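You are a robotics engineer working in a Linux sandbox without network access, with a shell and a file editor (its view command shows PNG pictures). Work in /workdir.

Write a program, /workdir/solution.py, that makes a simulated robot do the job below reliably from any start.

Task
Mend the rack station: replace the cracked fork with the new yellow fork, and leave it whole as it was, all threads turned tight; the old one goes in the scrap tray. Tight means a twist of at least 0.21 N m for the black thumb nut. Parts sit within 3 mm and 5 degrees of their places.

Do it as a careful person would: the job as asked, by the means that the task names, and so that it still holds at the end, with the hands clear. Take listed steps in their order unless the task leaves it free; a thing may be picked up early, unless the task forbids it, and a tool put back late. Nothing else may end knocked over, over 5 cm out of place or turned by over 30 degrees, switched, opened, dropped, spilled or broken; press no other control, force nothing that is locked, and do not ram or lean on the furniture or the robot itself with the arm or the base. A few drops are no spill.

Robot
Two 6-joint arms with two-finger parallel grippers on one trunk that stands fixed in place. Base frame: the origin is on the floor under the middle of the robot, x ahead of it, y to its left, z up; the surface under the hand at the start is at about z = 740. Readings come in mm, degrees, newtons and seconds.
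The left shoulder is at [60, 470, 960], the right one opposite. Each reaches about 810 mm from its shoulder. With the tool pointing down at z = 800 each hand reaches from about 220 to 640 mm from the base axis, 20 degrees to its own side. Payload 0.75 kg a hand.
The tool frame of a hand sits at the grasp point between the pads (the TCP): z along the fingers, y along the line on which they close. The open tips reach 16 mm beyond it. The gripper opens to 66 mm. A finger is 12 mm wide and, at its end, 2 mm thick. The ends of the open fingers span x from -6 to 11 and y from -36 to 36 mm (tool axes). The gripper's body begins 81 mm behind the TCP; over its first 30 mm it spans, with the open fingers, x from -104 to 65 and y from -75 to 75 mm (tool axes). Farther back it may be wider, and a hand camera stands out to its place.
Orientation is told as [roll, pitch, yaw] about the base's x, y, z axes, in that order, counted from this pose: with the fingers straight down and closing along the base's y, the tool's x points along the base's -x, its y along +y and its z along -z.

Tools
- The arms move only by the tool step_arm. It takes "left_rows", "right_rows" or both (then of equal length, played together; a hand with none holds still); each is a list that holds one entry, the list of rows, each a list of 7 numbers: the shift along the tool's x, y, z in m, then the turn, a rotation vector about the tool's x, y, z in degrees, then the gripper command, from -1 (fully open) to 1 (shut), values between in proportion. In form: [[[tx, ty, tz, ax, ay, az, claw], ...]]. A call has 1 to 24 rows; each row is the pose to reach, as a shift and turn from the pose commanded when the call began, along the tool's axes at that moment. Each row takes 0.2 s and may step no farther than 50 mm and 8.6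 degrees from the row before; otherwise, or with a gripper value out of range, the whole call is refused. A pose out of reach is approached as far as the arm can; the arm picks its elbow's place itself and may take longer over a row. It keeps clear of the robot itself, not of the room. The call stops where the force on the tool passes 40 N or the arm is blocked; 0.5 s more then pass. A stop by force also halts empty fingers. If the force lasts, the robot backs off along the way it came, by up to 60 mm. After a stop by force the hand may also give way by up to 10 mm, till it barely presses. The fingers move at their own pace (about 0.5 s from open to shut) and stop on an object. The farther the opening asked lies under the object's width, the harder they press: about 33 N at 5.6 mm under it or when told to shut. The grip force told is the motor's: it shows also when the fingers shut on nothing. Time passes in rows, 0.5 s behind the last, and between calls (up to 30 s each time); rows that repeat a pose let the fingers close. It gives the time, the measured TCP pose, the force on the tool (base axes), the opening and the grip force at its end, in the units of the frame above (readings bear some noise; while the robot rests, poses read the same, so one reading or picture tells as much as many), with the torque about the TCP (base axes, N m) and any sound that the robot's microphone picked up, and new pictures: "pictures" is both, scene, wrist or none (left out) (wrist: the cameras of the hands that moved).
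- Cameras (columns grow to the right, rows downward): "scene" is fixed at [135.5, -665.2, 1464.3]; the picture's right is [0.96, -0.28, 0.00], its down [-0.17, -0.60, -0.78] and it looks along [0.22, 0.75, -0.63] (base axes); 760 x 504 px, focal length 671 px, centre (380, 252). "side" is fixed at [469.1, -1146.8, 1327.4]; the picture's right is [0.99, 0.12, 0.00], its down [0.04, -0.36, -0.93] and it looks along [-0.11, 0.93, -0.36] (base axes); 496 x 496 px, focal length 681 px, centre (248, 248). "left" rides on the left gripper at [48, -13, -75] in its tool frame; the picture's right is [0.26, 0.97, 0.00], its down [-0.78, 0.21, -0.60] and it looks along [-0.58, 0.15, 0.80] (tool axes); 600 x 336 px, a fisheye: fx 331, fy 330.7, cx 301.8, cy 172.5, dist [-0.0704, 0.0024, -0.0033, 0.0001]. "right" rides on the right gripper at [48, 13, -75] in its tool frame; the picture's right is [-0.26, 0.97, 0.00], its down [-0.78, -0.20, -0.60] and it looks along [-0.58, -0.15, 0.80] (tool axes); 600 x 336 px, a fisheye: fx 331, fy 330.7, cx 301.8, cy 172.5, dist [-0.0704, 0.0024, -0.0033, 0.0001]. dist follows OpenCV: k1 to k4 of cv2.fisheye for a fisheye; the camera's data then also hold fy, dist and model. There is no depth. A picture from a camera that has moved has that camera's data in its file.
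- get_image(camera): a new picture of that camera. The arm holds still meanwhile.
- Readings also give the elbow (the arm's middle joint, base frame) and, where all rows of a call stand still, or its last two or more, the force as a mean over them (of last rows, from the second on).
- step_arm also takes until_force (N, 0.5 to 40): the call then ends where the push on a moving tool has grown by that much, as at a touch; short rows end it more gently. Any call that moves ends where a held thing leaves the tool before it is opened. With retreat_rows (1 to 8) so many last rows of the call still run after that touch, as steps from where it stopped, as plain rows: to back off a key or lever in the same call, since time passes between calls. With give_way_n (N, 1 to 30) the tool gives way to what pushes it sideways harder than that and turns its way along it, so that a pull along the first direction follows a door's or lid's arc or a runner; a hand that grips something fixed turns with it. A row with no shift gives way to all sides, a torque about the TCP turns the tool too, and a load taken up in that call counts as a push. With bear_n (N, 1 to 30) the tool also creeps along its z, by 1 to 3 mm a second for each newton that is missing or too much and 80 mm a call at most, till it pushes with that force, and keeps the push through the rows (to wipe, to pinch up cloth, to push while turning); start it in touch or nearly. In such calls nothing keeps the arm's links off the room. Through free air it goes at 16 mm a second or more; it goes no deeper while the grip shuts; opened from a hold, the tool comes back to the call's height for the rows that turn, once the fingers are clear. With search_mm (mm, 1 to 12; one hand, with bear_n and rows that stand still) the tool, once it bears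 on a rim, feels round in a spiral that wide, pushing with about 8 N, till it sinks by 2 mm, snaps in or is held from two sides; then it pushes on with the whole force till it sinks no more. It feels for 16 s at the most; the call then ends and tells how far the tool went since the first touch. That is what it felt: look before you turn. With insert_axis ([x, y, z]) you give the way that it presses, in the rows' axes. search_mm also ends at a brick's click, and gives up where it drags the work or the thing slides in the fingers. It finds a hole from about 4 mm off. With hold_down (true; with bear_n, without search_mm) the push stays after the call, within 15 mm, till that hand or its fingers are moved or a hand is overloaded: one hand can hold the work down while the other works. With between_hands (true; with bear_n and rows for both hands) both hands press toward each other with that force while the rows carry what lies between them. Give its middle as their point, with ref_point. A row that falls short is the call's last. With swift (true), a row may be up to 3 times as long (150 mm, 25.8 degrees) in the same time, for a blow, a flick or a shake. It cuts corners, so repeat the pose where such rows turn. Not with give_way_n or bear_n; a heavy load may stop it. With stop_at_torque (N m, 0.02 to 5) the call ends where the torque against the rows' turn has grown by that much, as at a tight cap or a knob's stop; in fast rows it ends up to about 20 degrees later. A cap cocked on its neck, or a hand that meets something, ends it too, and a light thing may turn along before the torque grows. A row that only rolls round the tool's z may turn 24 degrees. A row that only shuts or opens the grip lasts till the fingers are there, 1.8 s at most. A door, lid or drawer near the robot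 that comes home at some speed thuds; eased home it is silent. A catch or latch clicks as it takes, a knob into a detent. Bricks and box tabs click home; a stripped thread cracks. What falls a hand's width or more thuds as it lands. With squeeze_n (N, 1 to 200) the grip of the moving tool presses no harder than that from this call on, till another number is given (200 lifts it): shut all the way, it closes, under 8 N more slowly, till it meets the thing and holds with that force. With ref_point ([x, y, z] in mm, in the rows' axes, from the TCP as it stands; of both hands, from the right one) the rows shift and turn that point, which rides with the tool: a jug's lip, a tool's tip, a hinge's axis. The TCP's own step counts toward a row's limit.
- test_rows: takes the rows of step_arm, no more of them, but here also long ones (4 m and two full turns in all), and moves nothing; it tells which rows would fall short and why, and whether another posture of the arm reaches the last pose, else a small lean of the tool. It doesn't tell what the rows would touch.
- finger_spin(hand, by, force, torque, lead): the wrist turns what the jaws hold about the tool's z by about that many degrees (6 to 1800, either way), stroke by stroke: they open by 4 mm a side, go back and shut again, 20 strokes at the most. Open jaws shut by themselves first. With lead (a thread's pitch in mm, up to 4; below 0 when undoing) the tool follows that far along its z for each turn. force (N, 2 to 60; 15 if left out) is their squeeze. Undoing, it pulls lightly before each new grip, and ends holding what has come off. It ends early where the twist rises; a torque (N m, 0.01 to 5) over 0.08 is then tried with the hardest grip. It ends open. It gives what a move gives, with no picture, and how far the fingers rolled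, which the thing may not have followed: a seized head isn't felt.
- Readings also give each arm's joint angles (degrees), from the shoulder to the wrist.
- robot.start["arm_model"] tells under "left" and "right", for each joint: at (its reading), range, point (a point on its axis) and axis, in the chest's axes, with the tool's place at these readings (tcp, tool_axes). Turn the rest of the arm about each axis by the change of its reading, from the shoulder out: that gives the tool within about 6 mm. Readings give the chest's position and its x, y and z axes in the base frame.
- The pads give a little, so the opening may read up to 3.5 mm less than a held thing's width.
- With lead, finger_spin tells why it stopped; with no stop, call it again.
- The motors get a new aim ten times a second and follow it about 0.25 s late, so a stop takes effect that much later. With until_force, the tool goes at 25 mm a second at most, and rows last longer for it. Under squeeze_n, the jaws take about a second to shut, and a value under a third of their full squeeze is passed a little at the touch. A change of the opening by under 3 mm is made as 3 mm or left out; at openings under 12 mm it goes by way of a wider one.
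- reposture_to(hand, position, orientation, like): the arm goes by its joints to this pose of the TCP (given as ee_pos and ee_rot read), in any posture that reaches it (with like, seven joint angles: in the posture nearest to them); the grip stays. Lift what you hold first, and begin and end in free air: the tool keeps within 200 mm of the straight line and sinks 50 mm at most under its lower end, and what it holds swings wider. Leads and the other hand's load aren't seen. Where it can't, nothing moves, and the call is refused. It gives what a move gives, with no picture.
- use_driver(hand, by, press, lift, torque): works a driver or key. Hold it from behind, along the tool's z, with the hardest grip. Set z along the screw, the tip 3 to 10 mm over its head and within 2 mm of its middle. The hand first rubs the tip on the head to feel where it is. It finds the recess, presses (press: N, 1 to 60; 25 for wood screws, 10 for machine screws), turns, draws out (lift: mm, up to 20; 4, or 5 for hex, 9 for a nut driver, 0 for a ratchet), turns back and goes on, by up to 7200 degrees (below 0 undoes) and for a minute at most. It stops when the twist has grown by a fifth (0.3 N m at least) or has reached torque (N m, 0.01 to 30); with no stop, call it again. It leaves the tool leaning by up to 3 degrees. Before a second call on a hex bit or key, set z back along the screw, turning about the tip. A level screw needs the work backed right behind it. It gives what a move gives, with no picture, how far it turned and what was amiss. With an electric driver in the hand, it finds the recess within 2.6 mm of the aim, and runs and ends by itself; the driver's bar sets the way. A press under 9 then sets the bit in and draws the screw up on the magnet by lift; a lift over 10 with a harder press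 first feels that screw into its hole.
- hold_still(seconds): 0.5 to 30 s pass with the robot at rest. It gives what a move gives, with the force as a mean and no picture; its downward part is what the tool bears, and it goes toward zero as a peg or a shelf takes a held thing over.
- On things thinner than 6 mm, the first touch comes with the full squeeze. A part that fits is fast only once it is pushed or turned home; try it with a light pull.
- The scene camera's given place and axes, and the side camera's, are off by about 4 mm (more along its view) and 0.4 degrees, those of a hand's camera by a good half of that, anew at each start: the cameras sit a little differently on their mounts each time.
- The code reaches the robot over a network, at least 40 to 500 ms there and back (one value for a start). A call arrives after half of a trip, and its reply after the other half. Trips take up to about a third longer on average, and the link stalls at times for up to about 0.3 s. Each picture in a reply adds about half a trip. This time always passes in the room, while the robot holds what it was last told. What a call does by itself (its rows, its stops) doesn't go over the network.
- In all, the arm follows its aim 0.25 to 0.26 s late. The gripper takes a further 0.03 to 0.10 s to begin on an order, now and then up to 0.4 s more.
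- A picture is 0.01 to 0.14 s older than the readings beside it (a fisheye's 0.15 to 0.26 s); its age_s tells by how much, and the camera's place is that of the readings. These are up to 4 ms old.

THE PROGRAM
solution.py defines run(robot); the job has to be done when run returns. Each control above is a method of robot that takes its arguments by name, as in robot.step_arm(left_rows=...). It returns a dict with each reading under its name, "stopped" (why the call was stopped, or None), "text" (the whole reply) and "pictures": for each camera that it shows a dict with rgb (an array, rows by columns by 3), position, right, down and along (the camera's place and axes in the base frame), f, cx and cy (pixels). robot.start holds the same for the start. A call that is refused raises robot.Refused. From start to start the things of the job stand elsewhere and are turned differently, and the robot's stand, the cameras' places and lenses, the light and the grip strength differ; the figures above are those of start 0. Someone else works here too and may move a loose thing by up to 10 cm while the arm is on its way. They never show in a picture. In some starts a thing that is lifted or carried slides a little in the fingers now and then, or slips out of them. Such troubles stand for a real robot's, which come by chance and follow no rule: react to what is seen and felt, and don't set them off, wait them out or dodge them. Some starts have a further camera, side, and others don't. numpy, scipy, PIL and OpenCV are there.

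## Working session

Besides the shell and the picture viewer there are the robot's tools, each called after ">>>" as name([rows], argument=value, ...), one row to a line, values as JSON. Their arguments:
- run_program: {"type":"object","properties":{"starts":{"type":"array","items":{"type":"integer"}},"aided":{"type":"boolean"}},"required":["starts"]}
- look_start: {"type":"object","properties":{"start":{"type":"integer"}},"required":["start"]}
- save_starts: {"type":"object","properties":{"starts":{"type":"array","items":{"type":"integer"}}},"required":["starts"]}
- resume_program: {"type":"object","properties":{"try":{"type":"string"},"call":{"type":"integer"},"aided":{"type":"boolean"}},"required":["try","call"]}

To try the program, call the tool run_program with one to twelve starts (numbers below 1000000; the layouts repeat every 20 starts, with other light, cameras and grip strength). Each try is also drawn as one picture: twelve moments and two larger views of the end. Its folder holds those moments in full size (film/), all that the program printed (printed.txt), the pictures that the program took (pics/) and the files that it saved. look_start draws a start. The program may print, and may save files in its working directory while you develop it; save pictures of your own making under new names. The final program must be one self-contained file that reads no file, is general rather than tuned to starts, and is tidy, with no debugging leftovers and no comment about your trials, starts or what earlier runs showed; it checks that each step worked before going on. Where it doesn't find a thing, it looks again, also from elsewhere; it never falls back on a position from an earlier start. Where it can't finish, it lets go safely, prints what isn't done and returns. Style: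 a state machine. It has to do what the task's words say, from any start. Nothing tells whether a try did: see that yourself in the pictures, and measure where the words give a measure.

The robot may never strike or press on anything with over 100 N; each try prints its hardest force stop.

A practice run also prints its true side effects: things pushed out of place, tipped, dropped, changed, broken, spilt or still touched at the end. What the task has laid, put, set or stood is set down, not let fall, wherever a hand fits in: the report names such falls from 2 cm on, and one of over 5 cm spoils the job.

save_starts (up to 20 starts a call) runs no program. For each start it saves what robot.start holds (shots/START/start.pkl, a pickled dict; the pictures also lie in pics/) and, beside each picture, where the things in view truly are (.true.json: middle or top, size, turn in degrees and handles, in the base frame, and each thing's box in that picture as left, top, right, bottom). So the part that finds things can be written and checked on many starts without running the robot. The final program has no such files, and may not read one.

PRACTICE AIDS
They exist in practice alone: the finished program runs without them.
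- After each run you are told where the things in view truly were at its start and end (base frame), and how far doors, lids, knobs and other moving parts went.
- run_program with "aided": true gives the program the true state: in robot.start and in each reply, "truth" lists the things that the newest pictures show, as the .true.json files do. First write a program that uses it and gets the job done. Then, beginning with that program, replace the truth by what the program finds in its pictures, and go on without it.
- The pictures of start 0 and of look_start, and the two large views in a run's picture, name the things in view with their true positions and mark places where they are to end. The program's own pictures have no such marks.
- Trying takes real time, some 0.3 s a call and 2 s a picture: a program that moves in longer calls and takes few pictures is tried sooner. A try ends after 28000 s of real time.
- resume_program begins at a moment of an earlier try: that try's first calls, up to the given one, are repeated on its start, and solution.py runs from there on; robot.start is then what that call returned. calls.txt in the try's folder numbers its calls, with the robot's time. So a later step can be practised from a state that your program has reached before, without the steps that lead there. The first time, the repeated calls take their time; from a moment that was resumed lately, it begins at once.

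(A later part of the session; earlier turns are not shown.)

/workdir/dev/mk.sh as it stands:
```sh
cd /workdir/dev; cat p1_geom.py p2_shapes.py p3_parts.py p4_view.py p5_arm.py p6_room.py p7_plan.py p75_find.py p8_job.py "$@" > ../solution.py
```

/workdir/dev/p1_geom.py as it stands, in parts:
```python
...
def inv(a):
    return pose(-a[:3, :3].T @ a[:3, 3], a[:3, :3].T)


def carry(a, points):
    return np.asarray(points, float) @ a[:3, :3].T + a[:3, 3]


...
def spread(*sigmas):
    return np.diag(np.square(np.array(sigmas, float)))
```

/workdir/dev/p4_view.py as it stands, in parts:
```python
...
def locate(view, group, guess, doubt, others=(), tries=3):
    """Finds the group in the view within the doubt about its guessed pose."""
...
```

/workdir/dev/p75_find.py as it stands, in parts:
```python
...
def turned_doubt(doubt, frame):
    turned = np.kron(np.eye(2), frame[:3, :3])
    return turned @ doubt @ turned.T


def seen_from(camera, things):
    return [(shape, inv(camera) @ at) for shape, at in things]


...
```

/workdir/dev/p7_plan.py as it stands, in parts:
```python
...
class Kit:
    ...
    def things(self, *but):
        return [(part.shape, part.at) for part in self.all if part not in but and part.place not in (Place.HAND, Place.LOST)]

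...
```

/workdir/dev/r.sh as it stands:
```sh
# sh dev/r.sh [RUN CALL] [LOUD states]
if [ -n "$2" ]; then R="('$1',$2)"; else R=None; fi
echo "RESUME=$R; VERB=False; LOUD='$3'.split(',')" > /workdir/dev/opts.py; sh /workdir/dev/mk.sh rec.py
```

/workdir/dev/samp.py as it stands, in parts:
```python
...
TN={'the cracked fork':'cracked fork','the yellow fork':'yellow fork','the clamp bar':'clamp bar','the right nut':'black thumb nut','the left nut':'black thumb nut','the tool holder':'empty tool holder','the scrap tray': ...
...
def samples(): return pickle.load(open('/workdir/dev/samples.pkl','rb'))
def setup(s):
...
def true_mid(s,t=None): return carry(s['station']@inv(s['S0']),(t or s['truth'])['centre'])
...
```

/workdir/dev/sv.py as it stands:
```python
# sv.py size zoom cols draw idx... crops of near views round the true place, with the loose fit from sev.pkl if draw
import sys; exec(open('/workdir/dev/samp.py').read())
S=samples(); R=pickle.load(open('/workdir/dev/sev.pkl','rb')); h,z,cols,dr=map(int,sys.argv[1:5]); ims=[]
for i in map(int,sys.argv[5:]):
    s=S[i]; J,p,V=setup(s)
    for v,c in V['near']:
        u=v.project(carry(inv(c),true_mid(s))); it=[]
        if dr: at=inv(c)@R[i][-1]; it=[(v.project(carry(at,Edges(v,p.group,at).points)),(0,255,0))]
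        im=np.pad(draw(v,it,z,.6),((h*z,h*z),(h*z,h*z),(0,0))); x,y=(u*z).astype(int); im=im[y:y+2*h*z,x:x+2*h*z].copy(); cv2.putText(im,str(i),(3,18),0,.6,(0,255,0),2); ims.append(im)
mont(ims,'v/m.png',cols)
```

```bash
cd /workdir && cat > dev/sev3.py <<'E'
import sys; exec(open('/workdir/dev/samp.py').read())
from multiprocessing import Pool
S=samples()
def one(i):
    s=S[i]; J,p,V=setup(s); out=[]
    for q in J.kit.all:
        if q is p: continue
        c=[t for t in s['all'] if t['name']==TN[q.name]]
        if not c: continue
        t=min(c,key=lambda t:np.linalg.norm(true_mid(s,t)-carry(q.at,q.shape.middle))); e=np.linalg.norm(true_mid(s,t)-carry(q.at,q.shape.middle))
        if e<5 and t['tilt']>3: continue
        r=[]
        for kind in ('wide','scene','park','near'):
            for v,cam in V.get(kind,[]):
                f=locate(v,q.group,inv(cam)@q.at,turned_doubt(spread(2.5,2.5,1.5,.6,.6,1.5),inv(cam)),seen_from(cam,J.things(q)),tries=1)
                if f.count>=25: r.append((kind[0],f.score,f.count))
        out.append((i,q.name.split()[-1],q.place.name,e,r))
    return out
cv2.setNumThreads(1); R=sum(Pool(2).map(one,range(len(S))),[])
f=lambda r:' '.join('%s%.2f(%d)'%x for x in r)
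for i,n,pl,e,r in R:
    m=max([x[1] for x in r if x[0]!='n'],default=None)
    if e>5 or m is None or m<.6: print(i,n,pl,'%.0f'%e,'ABSENT' if e>5 else 'there',f(r))
print(len(R))
E
OMP_NUM_THREADS=1 timeout 570 python dev/sev3.py
```

```text
0 fork TABLE 15 ABSENT s0.92(277) p0.49(277) p0.80(295) n0.73(268)
0 tray TABLE 6 ABSENT w0.58(52) s0.19(164) p0.67(145) p0.60(128) n0.66(149) n0.61(74)
1 fork TABLE 15 ABSENT w0.85(236) s0.92(277) p0.75(277) p0.69(192) n0.89(230)
1 tray TABLE 6 ABSENT s0.13(163) p0.73(94) p0.70(92)
5 fork SEAT 106 ABSENT w0.22(156) s0.05(269) p0.10(253) p0.09(265) n0.06(220)
9 bar TABLE 114 ABSENT w0.21(273) s0.41(185) p0.19(77) p0.08(231) n0.45(75)
9 nut TABLE 111 ABSENT w0.07(94) s0.00(90) p0.09(98) p0.11(98)
10 bar TABLE 114 ABSENT w0.18(34) s0.44(187) p0.21(75) p0.07(219) n0.16(201)
10 nut TABLE 111 ABSENT w0.19(89) s0.00(90) p0.01(97) p0.11(98)
11 tray TABLE 5 ABSENT w0.79(99) s0.71(199) p0.65(149) p0.65(164) n1.00(57)
12 tray TABLE 5 ABSENT w0.65(108) s0.71(199) p0.69(163) p0.63(130) n0.65(117) n0.95(64)
13 tray TABLE 5 ABSENT s0.71(199) p0.67(163) p0.59(134) n0.52(50)
14 fork SEAT 100 ABSENT w0.02(127) s0.05(259) p0.08(238) p0.05(261) n0.05(91) n0.23(133)
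14 tray TABLE 5 ABSENT s0.71(199) p0.74(135) p0.62(122) n0.73(27)
17 fork SEAT 88 ABSENT s0.36(267) p0.09(261) p0.04(244) n0.03(167) n0.21(51)
17 nut TABLE 90 ABSENT s0.00(68) p0.10(92) p0.02(100) n0.00(51)
18 tray TABLE 7 ABSENT w0.63(75) s0.31(170) p0.64(183) p0.62(201) n0.78(135)
19 tray TABLE 7 ABSENT s0.28(175) p0.72(103) p0.62(201) n0.37(47) n0.74(33)
20 tray TABLE 20 ABSENT w0.55(142) s0.34(194) p0.53(195) p0.45(201) n0.41(142) n0.73(85)
24 fork SEAT 86 ABSENT s0.03(256) p0.12(262) p0.19(249) n0.06(154) n0.14(114)
24 nut TABLE 17 ABSENT s0.89(99) p0.11(87) p0.18(74) n0.13(91) n0.20(86)
24 nut TABLE 63 ABSENT s0.00(98) p0.01(102) p0.00(89) n0.02(93) n0.04(91)
28 nut TABLE 5 ABSENT w0.84(51) p0.86(56) n0.23(59)
29 nut TABLE 5 ABSENT w0.56(31) p0.87(56) p0.03(30) n0.64(60)
36 nut TABLE 17 ABSENT w0.00(86) s0.15(70) p0.20(87) p0.03(80) n0.30(70) n0.24(93)
37 nut TABLE 17 ABSENT s0.18(42) p0.47(50) p0.10(35)
213
```

```bash
cd /workdir
cat dev/hev2.py; cat dev/hset.py | head -30; timeout 500 python dev/hev2.py | tail -12
```

```text
__name__='m'
exec(open('/workdir/dev/hev.py').read())
def two(i):
    d=H[i]; v=view_of(d); back=inv(d['cam']); piv=d['group'][0][1]; g=d['guess']
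    dd=turned_doubt(spread(3.5,.6,3.5,1,6,1),g)+turned_doubt(spread(0,0,0,0,0,3),g@piv)
    f=locate(v,[(HOLDER,piv)],g,dd,G(d['others'])); W=d['cam']@f.at@piv
    return (i,*(carry(W,(0,0,62.3))-carry(d['true'],(0,0,62.5))),wrap(yaw_of(W)-yaw_of(d['true']),180),tilt_of(W)-d['t']['tilt'],f.score,np.linalg.norm(W[:2,3]-d['S'][:2,3]),d['t']['tilt'])
I=[i for i,d in enumerate(H) if d['who']!='confirm' and d['cam'] is not None]
R=np.array([two(i) for i in I]); r=R[R[:,7]<140]
print(len(r),'mean',r[:,1:6].mean(0),'sd',r[:,1:6].std(0),'max',np.abs(r[:,1:6]).max(0),'score',np.percentile(R[:,6],[0,10,50]))
for x in r:
    if H[int(x[0])]['run'].endswith('t16'): print(H[int(x[0])]['call'],x[1:])
import glob
exec(open('/workdir/dev/base.py').read())
out=[]
for f in sorted(glob.glob('/workdir/sets/*.pkl')):
    D=pickle.load(open(f,'rb')); L=log(D[0]['run']); S=None; cams={}
    for d in D:
        if d['group'][0][0]=='BASE' and d['who']=='look':
            if S is None: S=d['cam']@d['guess']
            cams[d['call']]=(S@inv(d['at']) if d['score']>.4 else d['cam'])
    bar=[t for t in L[0][2]['truth'] if t['name']=='clamp bar'][0]; S0=upright(*bar['centre'][:2],740); seen=set()
    for d in D:
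        if d['group'][0][0]=='HOLDER' and d['who'] in('confirm','<genexpr>') and (d['call'],d['who']) not in seen:
            seen.add((d['call'],d['who']))
            r=L[d['call']][2]; t=[t for t in r['truth'] if 'holder' in t['name']]
            if not t: continue
            t=t[0]; d['pic']=list(r['pictures'].values())[0]; d['t']=t; d['true']=S@inv(S0)@upright(*t['centre'][:2],t['centre'][2]-62.5,t['yaw']+90)
            if d['cam'] is None: d['cam']=cams.get(d['call'])
            d['S']=S; out.append(d)
pickle.dump(out,open('/workdir/dev/hset.pkl','wb')); print(len(out))
72 mean [-0.3   0.11  0.51  0.08 -0.02] sd [0.37 0.56 0.46 0.52 0.44] max [1.32 1.87 1.63 2.33 0.95] score [0.6  0.61 0.66]
33 [ -0.21  -0.36  -0.46   0.16  -0.95   0.61 111.06   2.  ]
500 [ -0.55  -0.     0.06   0.31  -0.23   0.61 124.16   3.  ]
502 [ -0.74   0.01   0.46  -0.08  -0.43   0.62 109.58   4.  ]
525 [  0.     0.26  -0.02  -0.25   0.24   0.6  109.31   5.  ]
548 [ -1.01   0.01   0.1    0.06  -0.73   0.6  108.58   4.  ]
573 [ -0.37  -0.5    0.79  -0.    -0.62   0.61 134.19   6.  ]
598 [ -0.27  -0.98  -0.28   0.04  -0.21   0.61 125.     1.  ]
600 [ -0.66  -0.67   0.42   0.35  -0.46   0.61 108.38   1.  ]
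```

```bash
cd /workdir && sh dev/r.sh "" "" && wc -l dev/p*.py solution.py
```

```text
    88 dev/p1_geom.py
   138 dev/p2_shapes.py
   136 dev/p3_parts.py
   269 dev/p4_view.py
   291 dev/p5_arm.py
   105 dev/p6_room.py
   112 dev/p75_find.py
   238 dev/p7_plan.py
   526 dev/p8_job.py
    75 dev/parmodel.py
     6 dev/pics.py
  2028 solution.py
  4012 total
```

```bash
cd /workdir && cat dev/p1_geom.py dev/p2_shapes.py dev/p3_parts.py
```

```text
from dataclasses import dataclass
from enum import Enum
from itertools import chain, islice

import cv2
import numpy as np
from scipy.ndimage import maximum_filter1d
from scipy.spatial import ConvexHull
from scipy.spatial.transform import Rotation

# --------------------------------------------------------------------------
# Poses (4 x 4, millimetres and degrees)
# --------------------------------------------------------------------------

DOWN = np.diag([-1.0, 1.0, -1.0])
UP = np.array([0.0, 0.0, 1.0])


def unit(v):
    return v / (np.linalg.norm(v, axis=-1, keepdims=True) + 1e-12)


def turn(vector):
    return Rotation.from_rotvec(np.array(vector, float), degrees=True).as_matrix()


def turn_of(matrix):
    return Rotation.from_matrix(matrix[:3, :3]).as_rotvec(degrees=True)


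def pose(place=(0, 0, 0), matrix=None):
    result = np.eye(4)
    result[:3, 3] = place
    if matrix is not None:
        result[:3, :3] = matrix
    return result


def upright(x, y, z, yaw=0.0):
    return pose((x, y, z), turn((0, 0, yaw)))


def raised(a, height):
    return pose((0, 0, height)) @ a


def rolled(angle):
    return pose(matrix=turn((0, 0, angle)))


def tipped(angle):
    return pose(matrix=turn((0, angle, 0)))


def inv(a):
    return pose(-a[:3, :3].T @ a[:3, 3], a[:3, :3].T)


def carry(a, points):
    return np.asarray(points, float) @ a[:3, :3].T + a[:3, 3]


def nudge(a, step):
    """The pose shifted by step[:3] and turned about its own origin by step[3:]."""
    return pose(a[:3, 3] + step[:3], turn(step[3:]) @ a[:3, :3])


def between(a, b):
    """The step that nudges pose a into pose b."""
    return np.r_[b[:3, 3] - a[:3, 3], turn_of(b[:3, :3] @ a[:3, :3].T)]


def yaw_of(a):
    return float(np.degrees(np.arctan2(a[1, 0] - a[0, 1], a[0, 0] + a[1, 1])))


def tilt_of(a):
    return float(np.degrees(np.arccos(np.clip(abs(a[2, 2]), 0, 1))))


def wrap(angle, period=360.0):
    return (angle + period / 2) % period - period / 2


def spread(*sigmas):
    return np.diag(np.square(np.array(sigmas, float)))


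# --------------------------------------------------------------------------
# Shapes: convex solids that hide things, and the edges that show in pictures
# --------------------------------------------------------------------------

# Rough looks of the materials: brightness, yellowness, redness, and how far the brightness may be off.
BLACK = (55, 0, 0, 15)
WHITE = (215, -5, 0, 15)
STEEL = (140, -3, 0, 60)
DARK_STEEL = (100, 0, 0, 30)
OCHRE = (120, 90, 40, 30)
YELLOW = (200, 160, 25, 30)
BEIGE = (185, 15, 15, 90)
OLIVE = (115, 20, 10, 20)
RED = (105, 60, 140, 20)
GROUND = (170, 0, 0, 35)
GLARE = (250, 0, 0, 20)


def ring(radius, z, centre=(0, 0), count=16):
    angle = np.arange(count) * 2 * np.pi / count
    return np.c_[centre[0] + radius * np.cos(angle), centre[1] + radius * np.sin(angle), np.full(count, z)]


class Shape:
    """A rigid thing: its solids, its fixed edges and its round sides."""

    def __init__(self, step=2.0):
        self.step = step
        self.solids = []
        self.hulls = []
        self.sides = []
        self.points = np.zeros((0, 3))
        self.tangents = np.zeros((0, 3))

    def solid(self, corners, look):
        planes = np.unique(np.round(ConvexHull(corners).equations, 4), axis=0)
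        corners = np.asarray(corners, float)
        self.hulls.append(corners)
        middle = (corners.min(0) + corners.max(0)) / 2
        self.solids.append((planes, np.array(look, float), middle, np.linalg.norm(corners - middle, axis=1).max()))

    def edge(self, a, b, margin=1.0, density=1):
        a, b = np.array(a, float), np.array(b, float)
        length, step = np.linalg.norm(b - a), self.step / density
        count = max(1, int((length - 2 * margin) / step + 0.5))
        share = 0.5 + (np.arange(count) - (count - 1) / 2) * step / length
        self.add(a + share[:, None] * (b - a), np.tile(unit(b - a), (count, 1)))

    def add(self, points, tangents):
        self.points = np.r_[self.points, points]
        self.tangents = np.r_[self.tangents, tangents]

    def circle(self, radius, z, centre=(0, 0), keep=None, fewest=12):
        points = ring(radius, z, centre, max(fewest, int(2 * np.pi * radius / self.step)))
        if keep is not None:
            points = points[keep(points)]
        self.add(points, unit(np.cross(UP, points - (centre[0], centre[1], z))))

    def outline(self, corners, z, closed=True):
        for a, b in zip(corners, corners[1:] + corners[:1] if closed else corners[1:]):
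            self.edge((*a, z), (*b, z))

    def prism(self, corners, z0, z1, look, edges=True):
        self.solid([(*c, z) for c in corners for z in (z0, z1)], look)
        if edges:
            self.outline(corners, z0)
            self.outline(corners, z1)
            for c in corners:
                self.edge((*c, z0), (*c, z1))

    def box(self, x0, x1, y0, y1, z0, z1, look, edges=True):
        self.prism([(x0, y0), (x1, y0), (x1, y1), (x0, y1)], z0, z1, look, edges)

    def round(self, r0, r1, z0, z1, look, centre=(0, 0), rims=(0, 1)):
        self.solid(np.r_[ring(r0, z0, centre, 20), ring(r1, z1, centre, 20)], look)
        for k in rims:
            self.circle((r0, r1)[k], (z0, z1)[k], centre)
        self.sides.append((np.array(centre, float), r0, r1, z0, z1))

    def spot(self, radius, z, centre, look):
        """The mouth of a hole in a level face."""
        self.solid(np.r_[ring(radius, z + 0.02, centre), ring(radius, z + 0.04, centre)], look)
        self.circle(radius, z + 0.04, centre, fewest=int(2 * radius ** 2))

    @property
    def middle(self):
        return (self.points.min(0) + self.points.max(0)) / 2

    def lying(self, tip):
        """The pose in which it rests over the origin, tipped about its y."""
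        at = tipped(tip) @ pose(-self.middle)
        return raised(at, -carry(at, np.concatenate(self.hulls))[:, 2].min())

    def edges_from(self, eye):
        """All edge points and their directions, with the outlines of round sides as seen from eye."""
        points, tangents = [self.points], [self.tangents]
        for centre, r0, r1, z0, z1 in self.sides:
            slope = (r1 - r0) / (z1 - z0)
            offset = eye[:2] - centre
            cosine = (r0 + slope * (eye[2] - z0)) / (np.linalg.norm(offset) + 1e-9)
            if abs(cosine) >= 0.98:
                continue
            count = max(1, int((z1 - z0) / self.step))
            share = (np.arange(count)[:, None] + 0.5) / count
            for sign in (-1, 1):
                angle = np.arctan2(offset[1], offset[0]) + sign * np.arccos(cosine)
                out = np.array([np.cos(angle), np.sin(angle)])
                a, b = np.r_[centre + r0 * out, z0], np.r_[centre + r1 * out, z1]
                points.append(a + share * (b - a))
                tangents.append(np.tile(unit(b - a), (count, 1)))
        return np.concatenate(points), np.concatenate(tangents)

    def holds(self, points, depth):
        """Whether any of the points lies this deep inside."""
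        return any(np.any((points @ planes[:, :3].T + planes[:, 3]).max(1) < -depth) for planes, *_ in self.solids)

    def hit(self, eye, rays, shrink, up):
        """For rays from eye: the distance to the nearest solid, and the look of the face that is met."""
        depth = np.full(len(rays), np.inf)
        looks = np.zeros((len(rays), 4))
        rise = np.zeros(len(rays))
        for planes, look, middle, radius in self.solids:
            along = rays @ (middle - eye)
            near = np.flatnonzero(np.sum((middle - eye) ** 2) - along ** 2 < radius ** 2)
            if not len(near):
                continue
            slope = rays[near] @ planes[:, :3].T
            slope[np.abs(slope) < 1e-9] = 1e-9
            reach = -(planes[:, :3] @ eye + planes[:, 3] + shrink) / slope
            entries = np.where(slope < 0, reach, -np.inf)
            enter = entries.max(1)
            met = (enter < np.where(slope > 0, reach, np.inf).min(1)) & (enter > 0) & (enter < depth[near])
            depth[near[met]] = enter[met]
            looks[near[met]] = look
            rise[near[met]] = planes[entries[met].argmax(1), :3] @ up
        return depth, looks * (0.75 + 0.25 * rise[:, None])


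def finger_shapes(side):
    """A finger's blade and knuckle; the blade's tip lies at y = 0."""
    def at(x, y, z):
        return np.array([x, side * y, z])

    front = [at(8.7, 0, 14.9), at(8.7, 1.7, 14.9), at(14.9, 15.4, -16), at(21.3, 26.5, -46)]
    back = [at(-1.2, 0, 14.9), at(-12.2, 3.0, -16), at(-23.0, 6.0, -46)]
    blade = Shape(1.5)
    blade.solid(front + back + [at(-1.2, 1.7, 14.9), at(25.7, 8, -67), at(25.7, 33, -67), at(-30.6, 8, -67),
                                at(-30.6, 33, -67)], BLACK)
    for a, b in [(back[0], front[0]), *zip(front, front[1:]), *zip(back, back[1:])]:
        blade.edge(a, b, 0.3)
    knuckle = Shape(1.0)
    knuckle.round(12.0, 12.0, 3.0, 25.5, BLACK, rims=())
    return blade, knuckle


FINGERS = {side: finger_shapes(side) for side in (-1, 1)}


def fingers(gap):
    """The fingers in the tool's frame."""
    group = []
    for side, (blade, knuckle) in FINGERS.items():
        group.append((blade, pose((0, side * gap / 2, 0))))
        group.append((knuckle, pose((16.3, side * gap / 2, -52.8), turn((-90 * side, 0, 0)))))
    return group


# The station's frame: origin on the table under the block's middle, the fork reaching out along -x.
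BLOCK_TOP = 70.0
BAR_SEAT = 84.0
NUT_SEAT = 96.0
STUD_TOP = 110.5
PIN_TOP = 80.0
STUD_Y = 48.0
PIN_Y = 14.0
SLOT_X = -60.0
HOLDER_SEAT = 28.0
TRAY_FLOOR = 4.0
TABLE_Z = 740.0


def base_shape():
    shape = Shape()
    shape.box(-29.8, 29.8, -84.8, 84.8, 0, 6.2, BLACK)
    shape.box(-24.6, 24.6, -65.6, 65.6, 6.2, BLOCK_TOP, WHITE)
    label = [(-24.7, -60.3, 38.7), (-24.7, -25.8, 38.7), (-24.7, -25.8, 55.3), (-24.7, -60.3, 55.3)]
    shape.solid(label + [(x + 0.02, y, z) for x, y, z in label], BLACK)
    for a, b in zip(label, label[1:] + label[:1]):
        shape.edge(a, b)
    for side in (-1, 1):
        shape.round(3.9, 3.9, BLOCK_TOP, STUD_TOP, STEEL, (0, side * STUD_Y))
        shape.round(3.0, 3.0, BLOCK_TOP, PIN_TOP, STEEL, (0, side * PIN_Y))
    return shape


def fork_shape(look):
    """Origin on the underside, between the two holes."""
    shape = Shape()
    shape.box(-23.8, 22, -28, 28, 0, 14, look)
    for side in (-1, 1):
        arc = [(SLOT_X + 18.5 * np.cos(a), side * 18.5 * np.sin(a)) for a in np.radians(np.linspace(0, 90, 7))]
        prong = [(-73, side * 18.5), (-82, side * 21.6), (-82, side * 26), (-76.2, side * 28)]
        for z in (0, 10):
            shape.outline(arc + prong + [(-23.8, side * 28)], z, closed=False)
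        shape.prism([arc[-1], *prong, (SLOT_X, side * 28)], 0, 10, look, edges=False)
        for a, b in zip(arc[::2], arc[2::2]):
            shape.prism([a, b, (b[0], side * 28), (-23.8, side * 28), (-23.8, a[1])], 0, 10, look, edges=False)
        for z in (-0.06, 14):
            shape.spot(3.2, z, (0, side * PIN_Y), DARK_STEEL)
    return shape


def bar_shape():
    """Origin under the middle; the bar lies along y."""
    shape = Shape()
    shape.box(-12, 12, -62, 62, 0, 12, STEEL)
    for side in (-1, 1):
        shape.spot(4.8, 12, (0, side * STUD_Y), BLACK)
    return shape


def nut_shape():
    """Origin under the hub."""
    shape = Shape(1.5)
    shape.round(8.05, 8.05, 0, 7.1, BLACK, rims=(0,))
    shape.round(14.7, 14.7, 7.1, 19, BLACK)
    return shape


def holder_shape():
    """Origin under the nose; the flanges' flats face along x."""
    shape = Shape()
    rim = np.clip(ring(23.4, 0, count=24), (-21.1, -24, 0), (21.1, 24, 0))
    for z0, z1 in ((35.3, 37.8), (52.3, 55.0)):
        shape.solid(np.r_[rim + (0, 0, z0), rim + (0, 0, z1)], BEIGE)
        for z in (z0, z1):
            shape.circle(23.4, z, keep=lambda points: np.abs(points[:, 0]) < 20.5)
            for x in (-21.1, 21.1):
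                shape.edge((x, -10, z), (x, 10, z), density=2)
    shape.round(15.4, 15.4, 0, 4.2, BLACK, rims=(0,))
    shape.prism([(y, x) for x, y, _ in ring(19.75, 0, count=6)], 4.2, 24, BLACK)
    shape.round(14, 14, 24, 35.3, DARK_STEEL, rims=())
    shape.round(18, 18, 37.8, 52.3, DARK_STEEL, rims=())
    shape.round(16, 8.65, 55, 104.5, OLIVE)
    shape.round(7.95, 7.95, 104.5, 108.1, BLACK, rims=(1,))
    shape.round(4.1, 4.1, 108.1, 117.2, BLACK, rims=())
    shape.round(4.1, 6.1, 117.2, 119.8, BLACK, rims=())
    shape.round(6.1, 6.1, 119.8, 121.9, BLACK)
    shape.round(6.1, 3.7, 121.9, 125, BLACK, rims=(1,))
    return shape


def tray_shape():
    """Origin under the middle; the long sides lie along x."""
    shape = Shape(4.0)
    shape.box(-88, 88, -58, 58, 0, TRAY_FLOOR, RED, edges=False)
    for side in (-1, 1):
        shape.box(-90, 90, side * 57, side * 60, 0, 25, RED, edges=False)
        shape.box(side * 87, side * 90, -60, 60, 0, 25, RED, edges=False)
        for z in (0, 25):
            shape.edge((-90, side * 60, z), (90, side * 60, z), 8)
            shape.edge((side * 90, -60, z), (side * 90, 60, z), 8)
    return shape


BASE = base_shape()
TRAY = tray_shape()
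OLD_FORK = fork_shape(OCHRE)
NEW_FORK = fork_shape(YELLOW)
BAR = bar_shape()
NUT = nut_shape()
HOLDER = holder_shape()
```

```bash
cd /workdir && cat dev/p4_view.py
```

```text
# --------------------------------------------------------------------------
# Pictures, and the fitting of shapes to the edges in them
# --------------------------------------------------------------------------

class View:
    """One picture with its lens. Poses of things are told in the camera's frame."""

    def __init__(self, picture):
        self.rgb = np.asarray(picture["rgb"], np.float32)
        self.focus = np.array([picture["f"], picture.get("fy", picture["f"])], float)
        self.centre = np.array([picture["cx"], picture["cy"]], float)
        self.dist = np.array(picture["dist"], float) if picture.get("model") == "fisheye" else None
        u, _, v = np.linalg.svd(np.array([picture["right"], picture["down"], picture["along"]], float).T)
        self.told = pose(picture["position"], u @ v)
        self.height, self.width = self.rgb.shape[:2]
        red, green, blue = np.moveaxis(self.rgb, 2, 0)
        self.planes = np.dstack([0.35 * red + 0.5 * green + 0.15 * blue, (red + green) / 2 - blue, red - green])
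        self.light = cv2.GaussianBlur(self.planes[..., 0], (0, 0), 6)
        self.glare = cv2.dilate(cv2.GaussianBlur(self.rgb.min(2), (0, 0), 1.5), np.ones((5, 5))) > 240
        self.slopes = {}
        self.blockers = []

    def bend(self, angle):
        square = angle * angle
        k = self.dist
        return 1 + square * (k[0] + square * (k[1] + square * (k[2] + square * k[3])))

    def project(self, points):
        flat = points[..., :2]
        if self.dist is None:
            return self.centre + self.focus * flat / np.maximum(points[..., 2:], 1e-6)
        radius = np.linalg.norm(flat, axis=-1, keepdims=True) + 1e-9
        angle = np.minimum(np.arctan2(radius, points[..., 2:]), 1.5)
        return self.centre + self.focus * flat * (angle * self.bend(angle) / radius)

    def rays(self, pixels):
        flat = (np.asarray(pixels, float) - self.centre) / self.focus
        if self.dist is None:
            return unit(np.concatenate([flat, np.ones_like(flat[..., :1])], -1))
        radius = np.linalg.norm(flat, axis=-1, keepdims=True) + 1e-9
        angle = radius
        for _ in range(8):
            angle = radius / self.bend(np.minimum(angle, 1.4))
        return np.concatenate([flat * np.sin(angle) / radius, np.cos(angle)], -1)

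    def inside(self, pixels, margin=3):
        u, v = pixels[..., 0], pixels[..., 1]
        within = (u > margin) & (u < self.width - 1 - margin) & (v > margin) & (v < self.height - 1 - margin)
        if self.dist is not None:
            within &= np.hypot(u - self.centre[0], v - self.centre[1]) < 0.53 * self.width
        return within

    def glaring(self, pixels):
        u, v = np.clip(np.round(pixels), 0, (self.width - 1, self.height - 1)).astype(int).T
        return self.glare[v, u]

    def gradients(self, blur):
        smooth = cv2.GaussianBlur(self.planes, (0, 0), blur)
        return [cv2.Sobel(smooth, cv2.CV_32F, 1 - k, k) * (blur + 1) for k in (0, 1)]

    def slope(self, blur):
        """Colour gradients, across and down, against how bright and how busy the picture is around them."""
        if blur not in self.slopes:
            across, down = self.gradients(blur)
            busy = np.sqrt(cv2.GaussianBlur(np.sum(across ** 2 + down ** 2, axis=2), (0, 0), 5))
            scale = 40 / (busy + 0.3 * self.light + 60)[..., None]
            self.slopes[blur] = across * scale, down * scale
        return self.slopes[blur]


def sample(image, pixels):
    return cv2.remap(image, pixels.astype(np.float32), None, cv2.INTER_LINEAR, borderMode=cv2.BORDER_REPLICATE)


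def trace(things, rays, shrink=0.0, up=UP):
    """The nearest of the things, each a shape and its pose, along rays from the camera."""
    depth = np.full(len(rays), np.inf)
    looks = np.tile(np.array(GROUND, float), (len(rays), 1))
    for shape, at in things:
        reach, look = shape.hit(inv(at)[:3, 3], rays @ at[:3, :3], shrink, up @ at[:3, :3])
        nearer = reach < depth
        depth[nearer], looks[nearer] = reach[nearer], look[nearer]
    return depth, looks


class Edges:
    """The edges of a group of things that show in a view, and the contrast to expect across each."""

    def __init__(self, view, group, at, others=(), whole=False):
        self.view = view
        things = [(shape, at @ place) for shape, place in group]
        points, tangents = [], []
        for shape, place in things:
            own_points, own_tangents = shape.edges_from(inv(place)[:3, 3])
            points.append(carry(place, own_points))
            tangents.append(own_tangents @ place[:3, :3].T)
        points, tangents = np.concatenate(points), np.concatenate(tangents)
        pixels = view.project(points)
        along = view.project(points + 0.1 * tangents) - pixels
        distance = np.linalg.norm(points, axis=1)
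        keep = (view.inside(pixels) | whole) & (points[:, 2] > 10)
        keep &= np.linalg.norm(along, axis=1) > 0.025 * view.focus[0] / distance
        things += list(others)
        index = np.flatnonzero(keep)
        index = index[trace(things, unit(points[index]), 0.3)[0] > distance[index] - 0.5]
        points, pixels, distance = points[index], pixels[index], distance[index]
        normals = unit(along[index])[:, ::-1] * (1, -1)
        sides = [trace(things, view.rays(pixels + 1.3 * k * normals), up=view.told[2, :3])[1] for k in (-1, 1)]
        for k, looks in () if whole else zip((-1, 1), sides):
            looks[view.glaring(pixels + 4 * k * normals) & (looks[:, 0] > 105)] = GLARE
        contrast = (sides[1] - sides[0])[:, :3]
        size, unsure = np.linalg.norm(contrast, axis=1), np.hypot(sides[0][:, 3], sides[1][:, 3])
        keep = size > 22
        for offset in () if whole else ((4, 0), (-4, 0), (0, 4), (0, -4)):
            keep &= trace(view.blockers, view.rays(pixels + offset))[0] > distance
        self.points = carry(inv(at), points[keep])
        self.normals = normals[keep]
        self.colours = unit(contrast[keep])
        self.signed = (size > unsure)[keep]
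        self.weights = np.minimum(np.maximum(size, 0.7 * unsure)[keep] / 80, 1.0)

    def thin(self, count):
        index = np.unique(np.linspace(0, len(self.points) - 1, count).astype(int))
        self.points, self.normals = self.points[index], self.normals[index]
        self.colours, self.signed, self.weights = self.colours[index], self.signed[index], self.weights[index]

    def response(self, pixels, blur):
        """How strongly the expected edges show at pixels, an array of edges by places."""
        across, down = (sample(slope, pixels) for slope in self.view.slope(blur))
        right, below = self.normals.T[:, :, None, None]
        over, along = across * right + down * below, across * below - down * right
        colours = np.where(self.signed[:, None, None], self.colours[:, None], unit(over))
        return np.sum(over * colours, 2) - 0.5 * np.abs(np.sum(along * colours, 2))

    def match(self, at, reach, blur):
        """The way to the likeliest edge along each normal, in pixels, and the trust in it."""
        pixels = self.view.project(carry(at, self.points))
        steps = np.arange(-reach - 0.5, reach + 0.75, 0.5)
        profile = self.response(pixels[:, None] + steps[None, :, None] * self.normals[:, None], blur)
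        left, middle, right = profile[:, :-2], profile[:, 1:-1], profile[:, 2:]
        quality = np.where((middle >= left) & (middle > right) & (middle > 8), middle / (np.abs(middle) + 40), 0)
        best = (quality * np.exp(-0.5 * (steps[1:-1] / (0.7 * reach)) ** 2)).argmax(1)
        pick = np.arange(len(best)), best
        shift = 0.25 * (left[pick] - right[pick]) / np.minimum(left[pick] - 2 * middle[pick] + right[pick], -1e-6)
        return steps[1:-1][best] + np.clip(shift, -0.5, 0.5), quality[pick]

    def score(self, at):
        """The share of the expected edges that are found in place."""
        if len(self.points) < 8:
            return 0.0
        way, quality = self.match(at, 2.5, 0.8)
        return float(np.sum(self.weights * np.minimum(quality * 2, 1) * np.exp(-0.5 * (way / 1.2) ** 2))
                     / self.weights.sum())


def image_motion(view, at, points):
    """How the points' pixels move with a nudge of their pose: points by 2 by 6."""
    placed = carry(at, points)
    pixels = view.project(placed)
    shift = np.stack([(view.project(placed + 0.05 * axis) - pixels) / 0.05 for axis in np.eye(3)], -1)
    return np.concatenate([shift, np.radians(1) * np.cross((placed - at[:3, 3])[:, None], shift)], -1)


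class Fit:
    """Where a group lies in the camera's frame, how sure that is, and how well its edges show."""

    def __init__(self, at, doubt, score=0.0, count=0):
        self.at, self.doubt, self.score, self.count = at, doubt, score, count


def refine(view, group, at, guess, doubt, others=(), reaches=(6, 4, 3, 2.5, 2.5)):
    """Draws the group from the pose at on to the nearest edges; guess and doubt are what was known before."""
    known = np.linalg.inv(doubt)
    edges, stiffness = None, known
    for k, reach in enumerate(reaches):
        if k % 2 == 0:
            edges = Edges(view, group, at, others)
        if len(edges.points) < 8:
            return Fit(guess, doubt)
        way, quality = edges.match(at, reach, max(0.8, reach / 4))
        motion = np.einsum("nij,ni->nj", image_motion(view, at, edges.points), edges.normals)
        pull, step = known @ between(at, guess), np.zeros(6)
        for width in (0.7, 0.45, 0.35):
            weight = 0.6 * edges.weights * quality / (1 + ((way - motion @ step) / (width * reach)) ** 2) ** 2
            stiffness = known + motion.T @ (motion * weight[:, None])
            step = np.linalg.solve(stiffness, pull + motion.T @ (weight * way))
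        at = nudge(at, step)
    return Fit(at, np.linalg.inv(stiffness), edges.score(at), len(edges.points))


def locate(view, group, guess, doubt, others=(), tries=3):
    """Finds the group in the view within the doubt about its guessed pose."""
    edges = Edges(view, group, guess, others)
    if len(edges.points) < 8:
        return Fit(guess, doubt)
    random = np.random.default_rng(0)
    edges.thin(160)
    pixels = view.project(carry(guess, edges.points))
    root = np.linalg.cholesky(doubt)
    motion = image_motion(view, guess, edges.points) @ root
    _, sizes, axes = np.linalg.svd(motion.reshape(-1, 6) / np.sqrt(len(pixels)), full_matrices=False)
    if sizes[0] < 1.5:
        return refine(view, group, guess, guess, doubt, others)
    motion = motion @ axes.T
    count = int(np.clip(20 * np.prod(np.maximum(sizes / 1.5, 1)), 300, 5000))
    pool = random.normal(0, 1.2, (count, 6)) * np.minimum(sizes / 3, 1)
    for blur, kept in ((3.0, 40), (2.0, 25), (1.2, 0)):
        found = edges.response(pixels[:, None] + np.einsum("nij,pj->npi", motion, pool), blur)
        merit = edges.weights @ (found / (np.abs(found) + 30)) / edges.weights.sum() - 0.004 * np.sum(pool ** 2, 1)
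        pool = pool[np.argsort(-merit)]
        if kept:
            children = np.repeat(distinct(pool, sizes, blur, kept), 40, 0)
            children[np.arange(len(children)) % 40 > 0] += (
                random.normal(0, 1, (len(children) // 40 * 39, 6)) * np.minimum(0.7 * blur / sizes, 0.6))
            pool = children
    starts = [nudge(guess, root @ axes.T @ z) for z in distinct(pool, sizes, 4.0, tries)]
    fits = [refine(view, group, start, guess, doubt, others) for start in starts]
    known = np.linalg.inv(doubt)
    return max(fits, key=lambda f: f.score - 0.004 * between(f.at, guess) @ known @ between(f.at, guess))


def distinct(pool, sizes, apart, count):
    """The first members of the pool that lie some pixels apart."""
    chosen = pool[:1]
    for member in pool[1:400]:
        if len(chosen) < count and np.linalg.norm((chosen - member) * sizes, axis=1).min() > apart:
            chosen = np.r_[chosen, member[None]]
    return chosen


def scan(view, camera, group, spots, yaws, others=(), tint=None, count=5):
    """Tries the group upright at all the spots and yaws. Gives the likeliest poses, the best first."""
    back = inv(camera)
    middle = carry(group[0][1], group[0][0].middle)
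    centres = carry(back, spots + middle[2] * UP)
    pixels, distance = view.project(centres), np.linalg.norm(centres, axis=1)
    keep = view.inside(pixels) & (trace([(shape, back @ at) for shape, at in others], unit(centres))[0] > distance)
    if tint is not None:
        chroma = np.array(tint[1:3]) / np.linalg.norm(tint[1:3])
        tinted = view.planes[..., 1:] @ chroma / (view.planes[..., 0] + 30) > 0.2
        keep &= sample(cv2.dilate(tinted.astype(np.uint8), np.ones((7, 7))), pixels[None])[0] > 0
    spots, distance = spots[keep], distance[keep]
    tiles = np.unique(np.floor(spots / (120, 120, 40)), axis=0, return_inverse=True)[1].ravel()
    found = []
    for tile in np.unique(tiles):
        members = spots[tiles == tile]
        centre = members.mean(0)
        blur = float(np.clip(round(3.0 * view.focus[0] / distance[tiles == tile].mean()), 2, 5))
        for yaw in yaws:
            at = upright(*centre, yaw) @ pose(-middle * (1, 1, 0))
            edges = Edges(view, group, back @ at, whole=True)
            if len(edges.points) < 8:
                continue
            edges.thin(70)
            pixels = view.project(carry(back, carry(at, edges.points)[:, None] + (members - centre)))
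            strength = edges.response(pixels, blur) * view.inside(pixels)
            merit = edges.weights @ (strength / (np.abs(strength) + 30)) / edges.weights.sum()
            found += [(merit[k], pose(members[k] - centre) @ at) for k in np.argsort(-merit)[:12]]
    chosen = []
    for _, at in sorted(found, key=lambda entry: -entry[0]):
        if len(chosen) < count and all(np.linalg.norm(between(at, other) * (1, 1, 1, 0, 0, 0.6)) > 12 for other in chosen):
            chosen.append(at)
    return chosen


def grid(x0, x1, y0, y1, step):
    """Spots on the table."""
    x, y = np.meshgrid(np.arange(x0, x1, step), np.arange(y0, y1, step), indexing="ij")
    return np.stack([x, y, np.full(x.shape, TABLE_Z)], -1).reshape(-1, 3)
```

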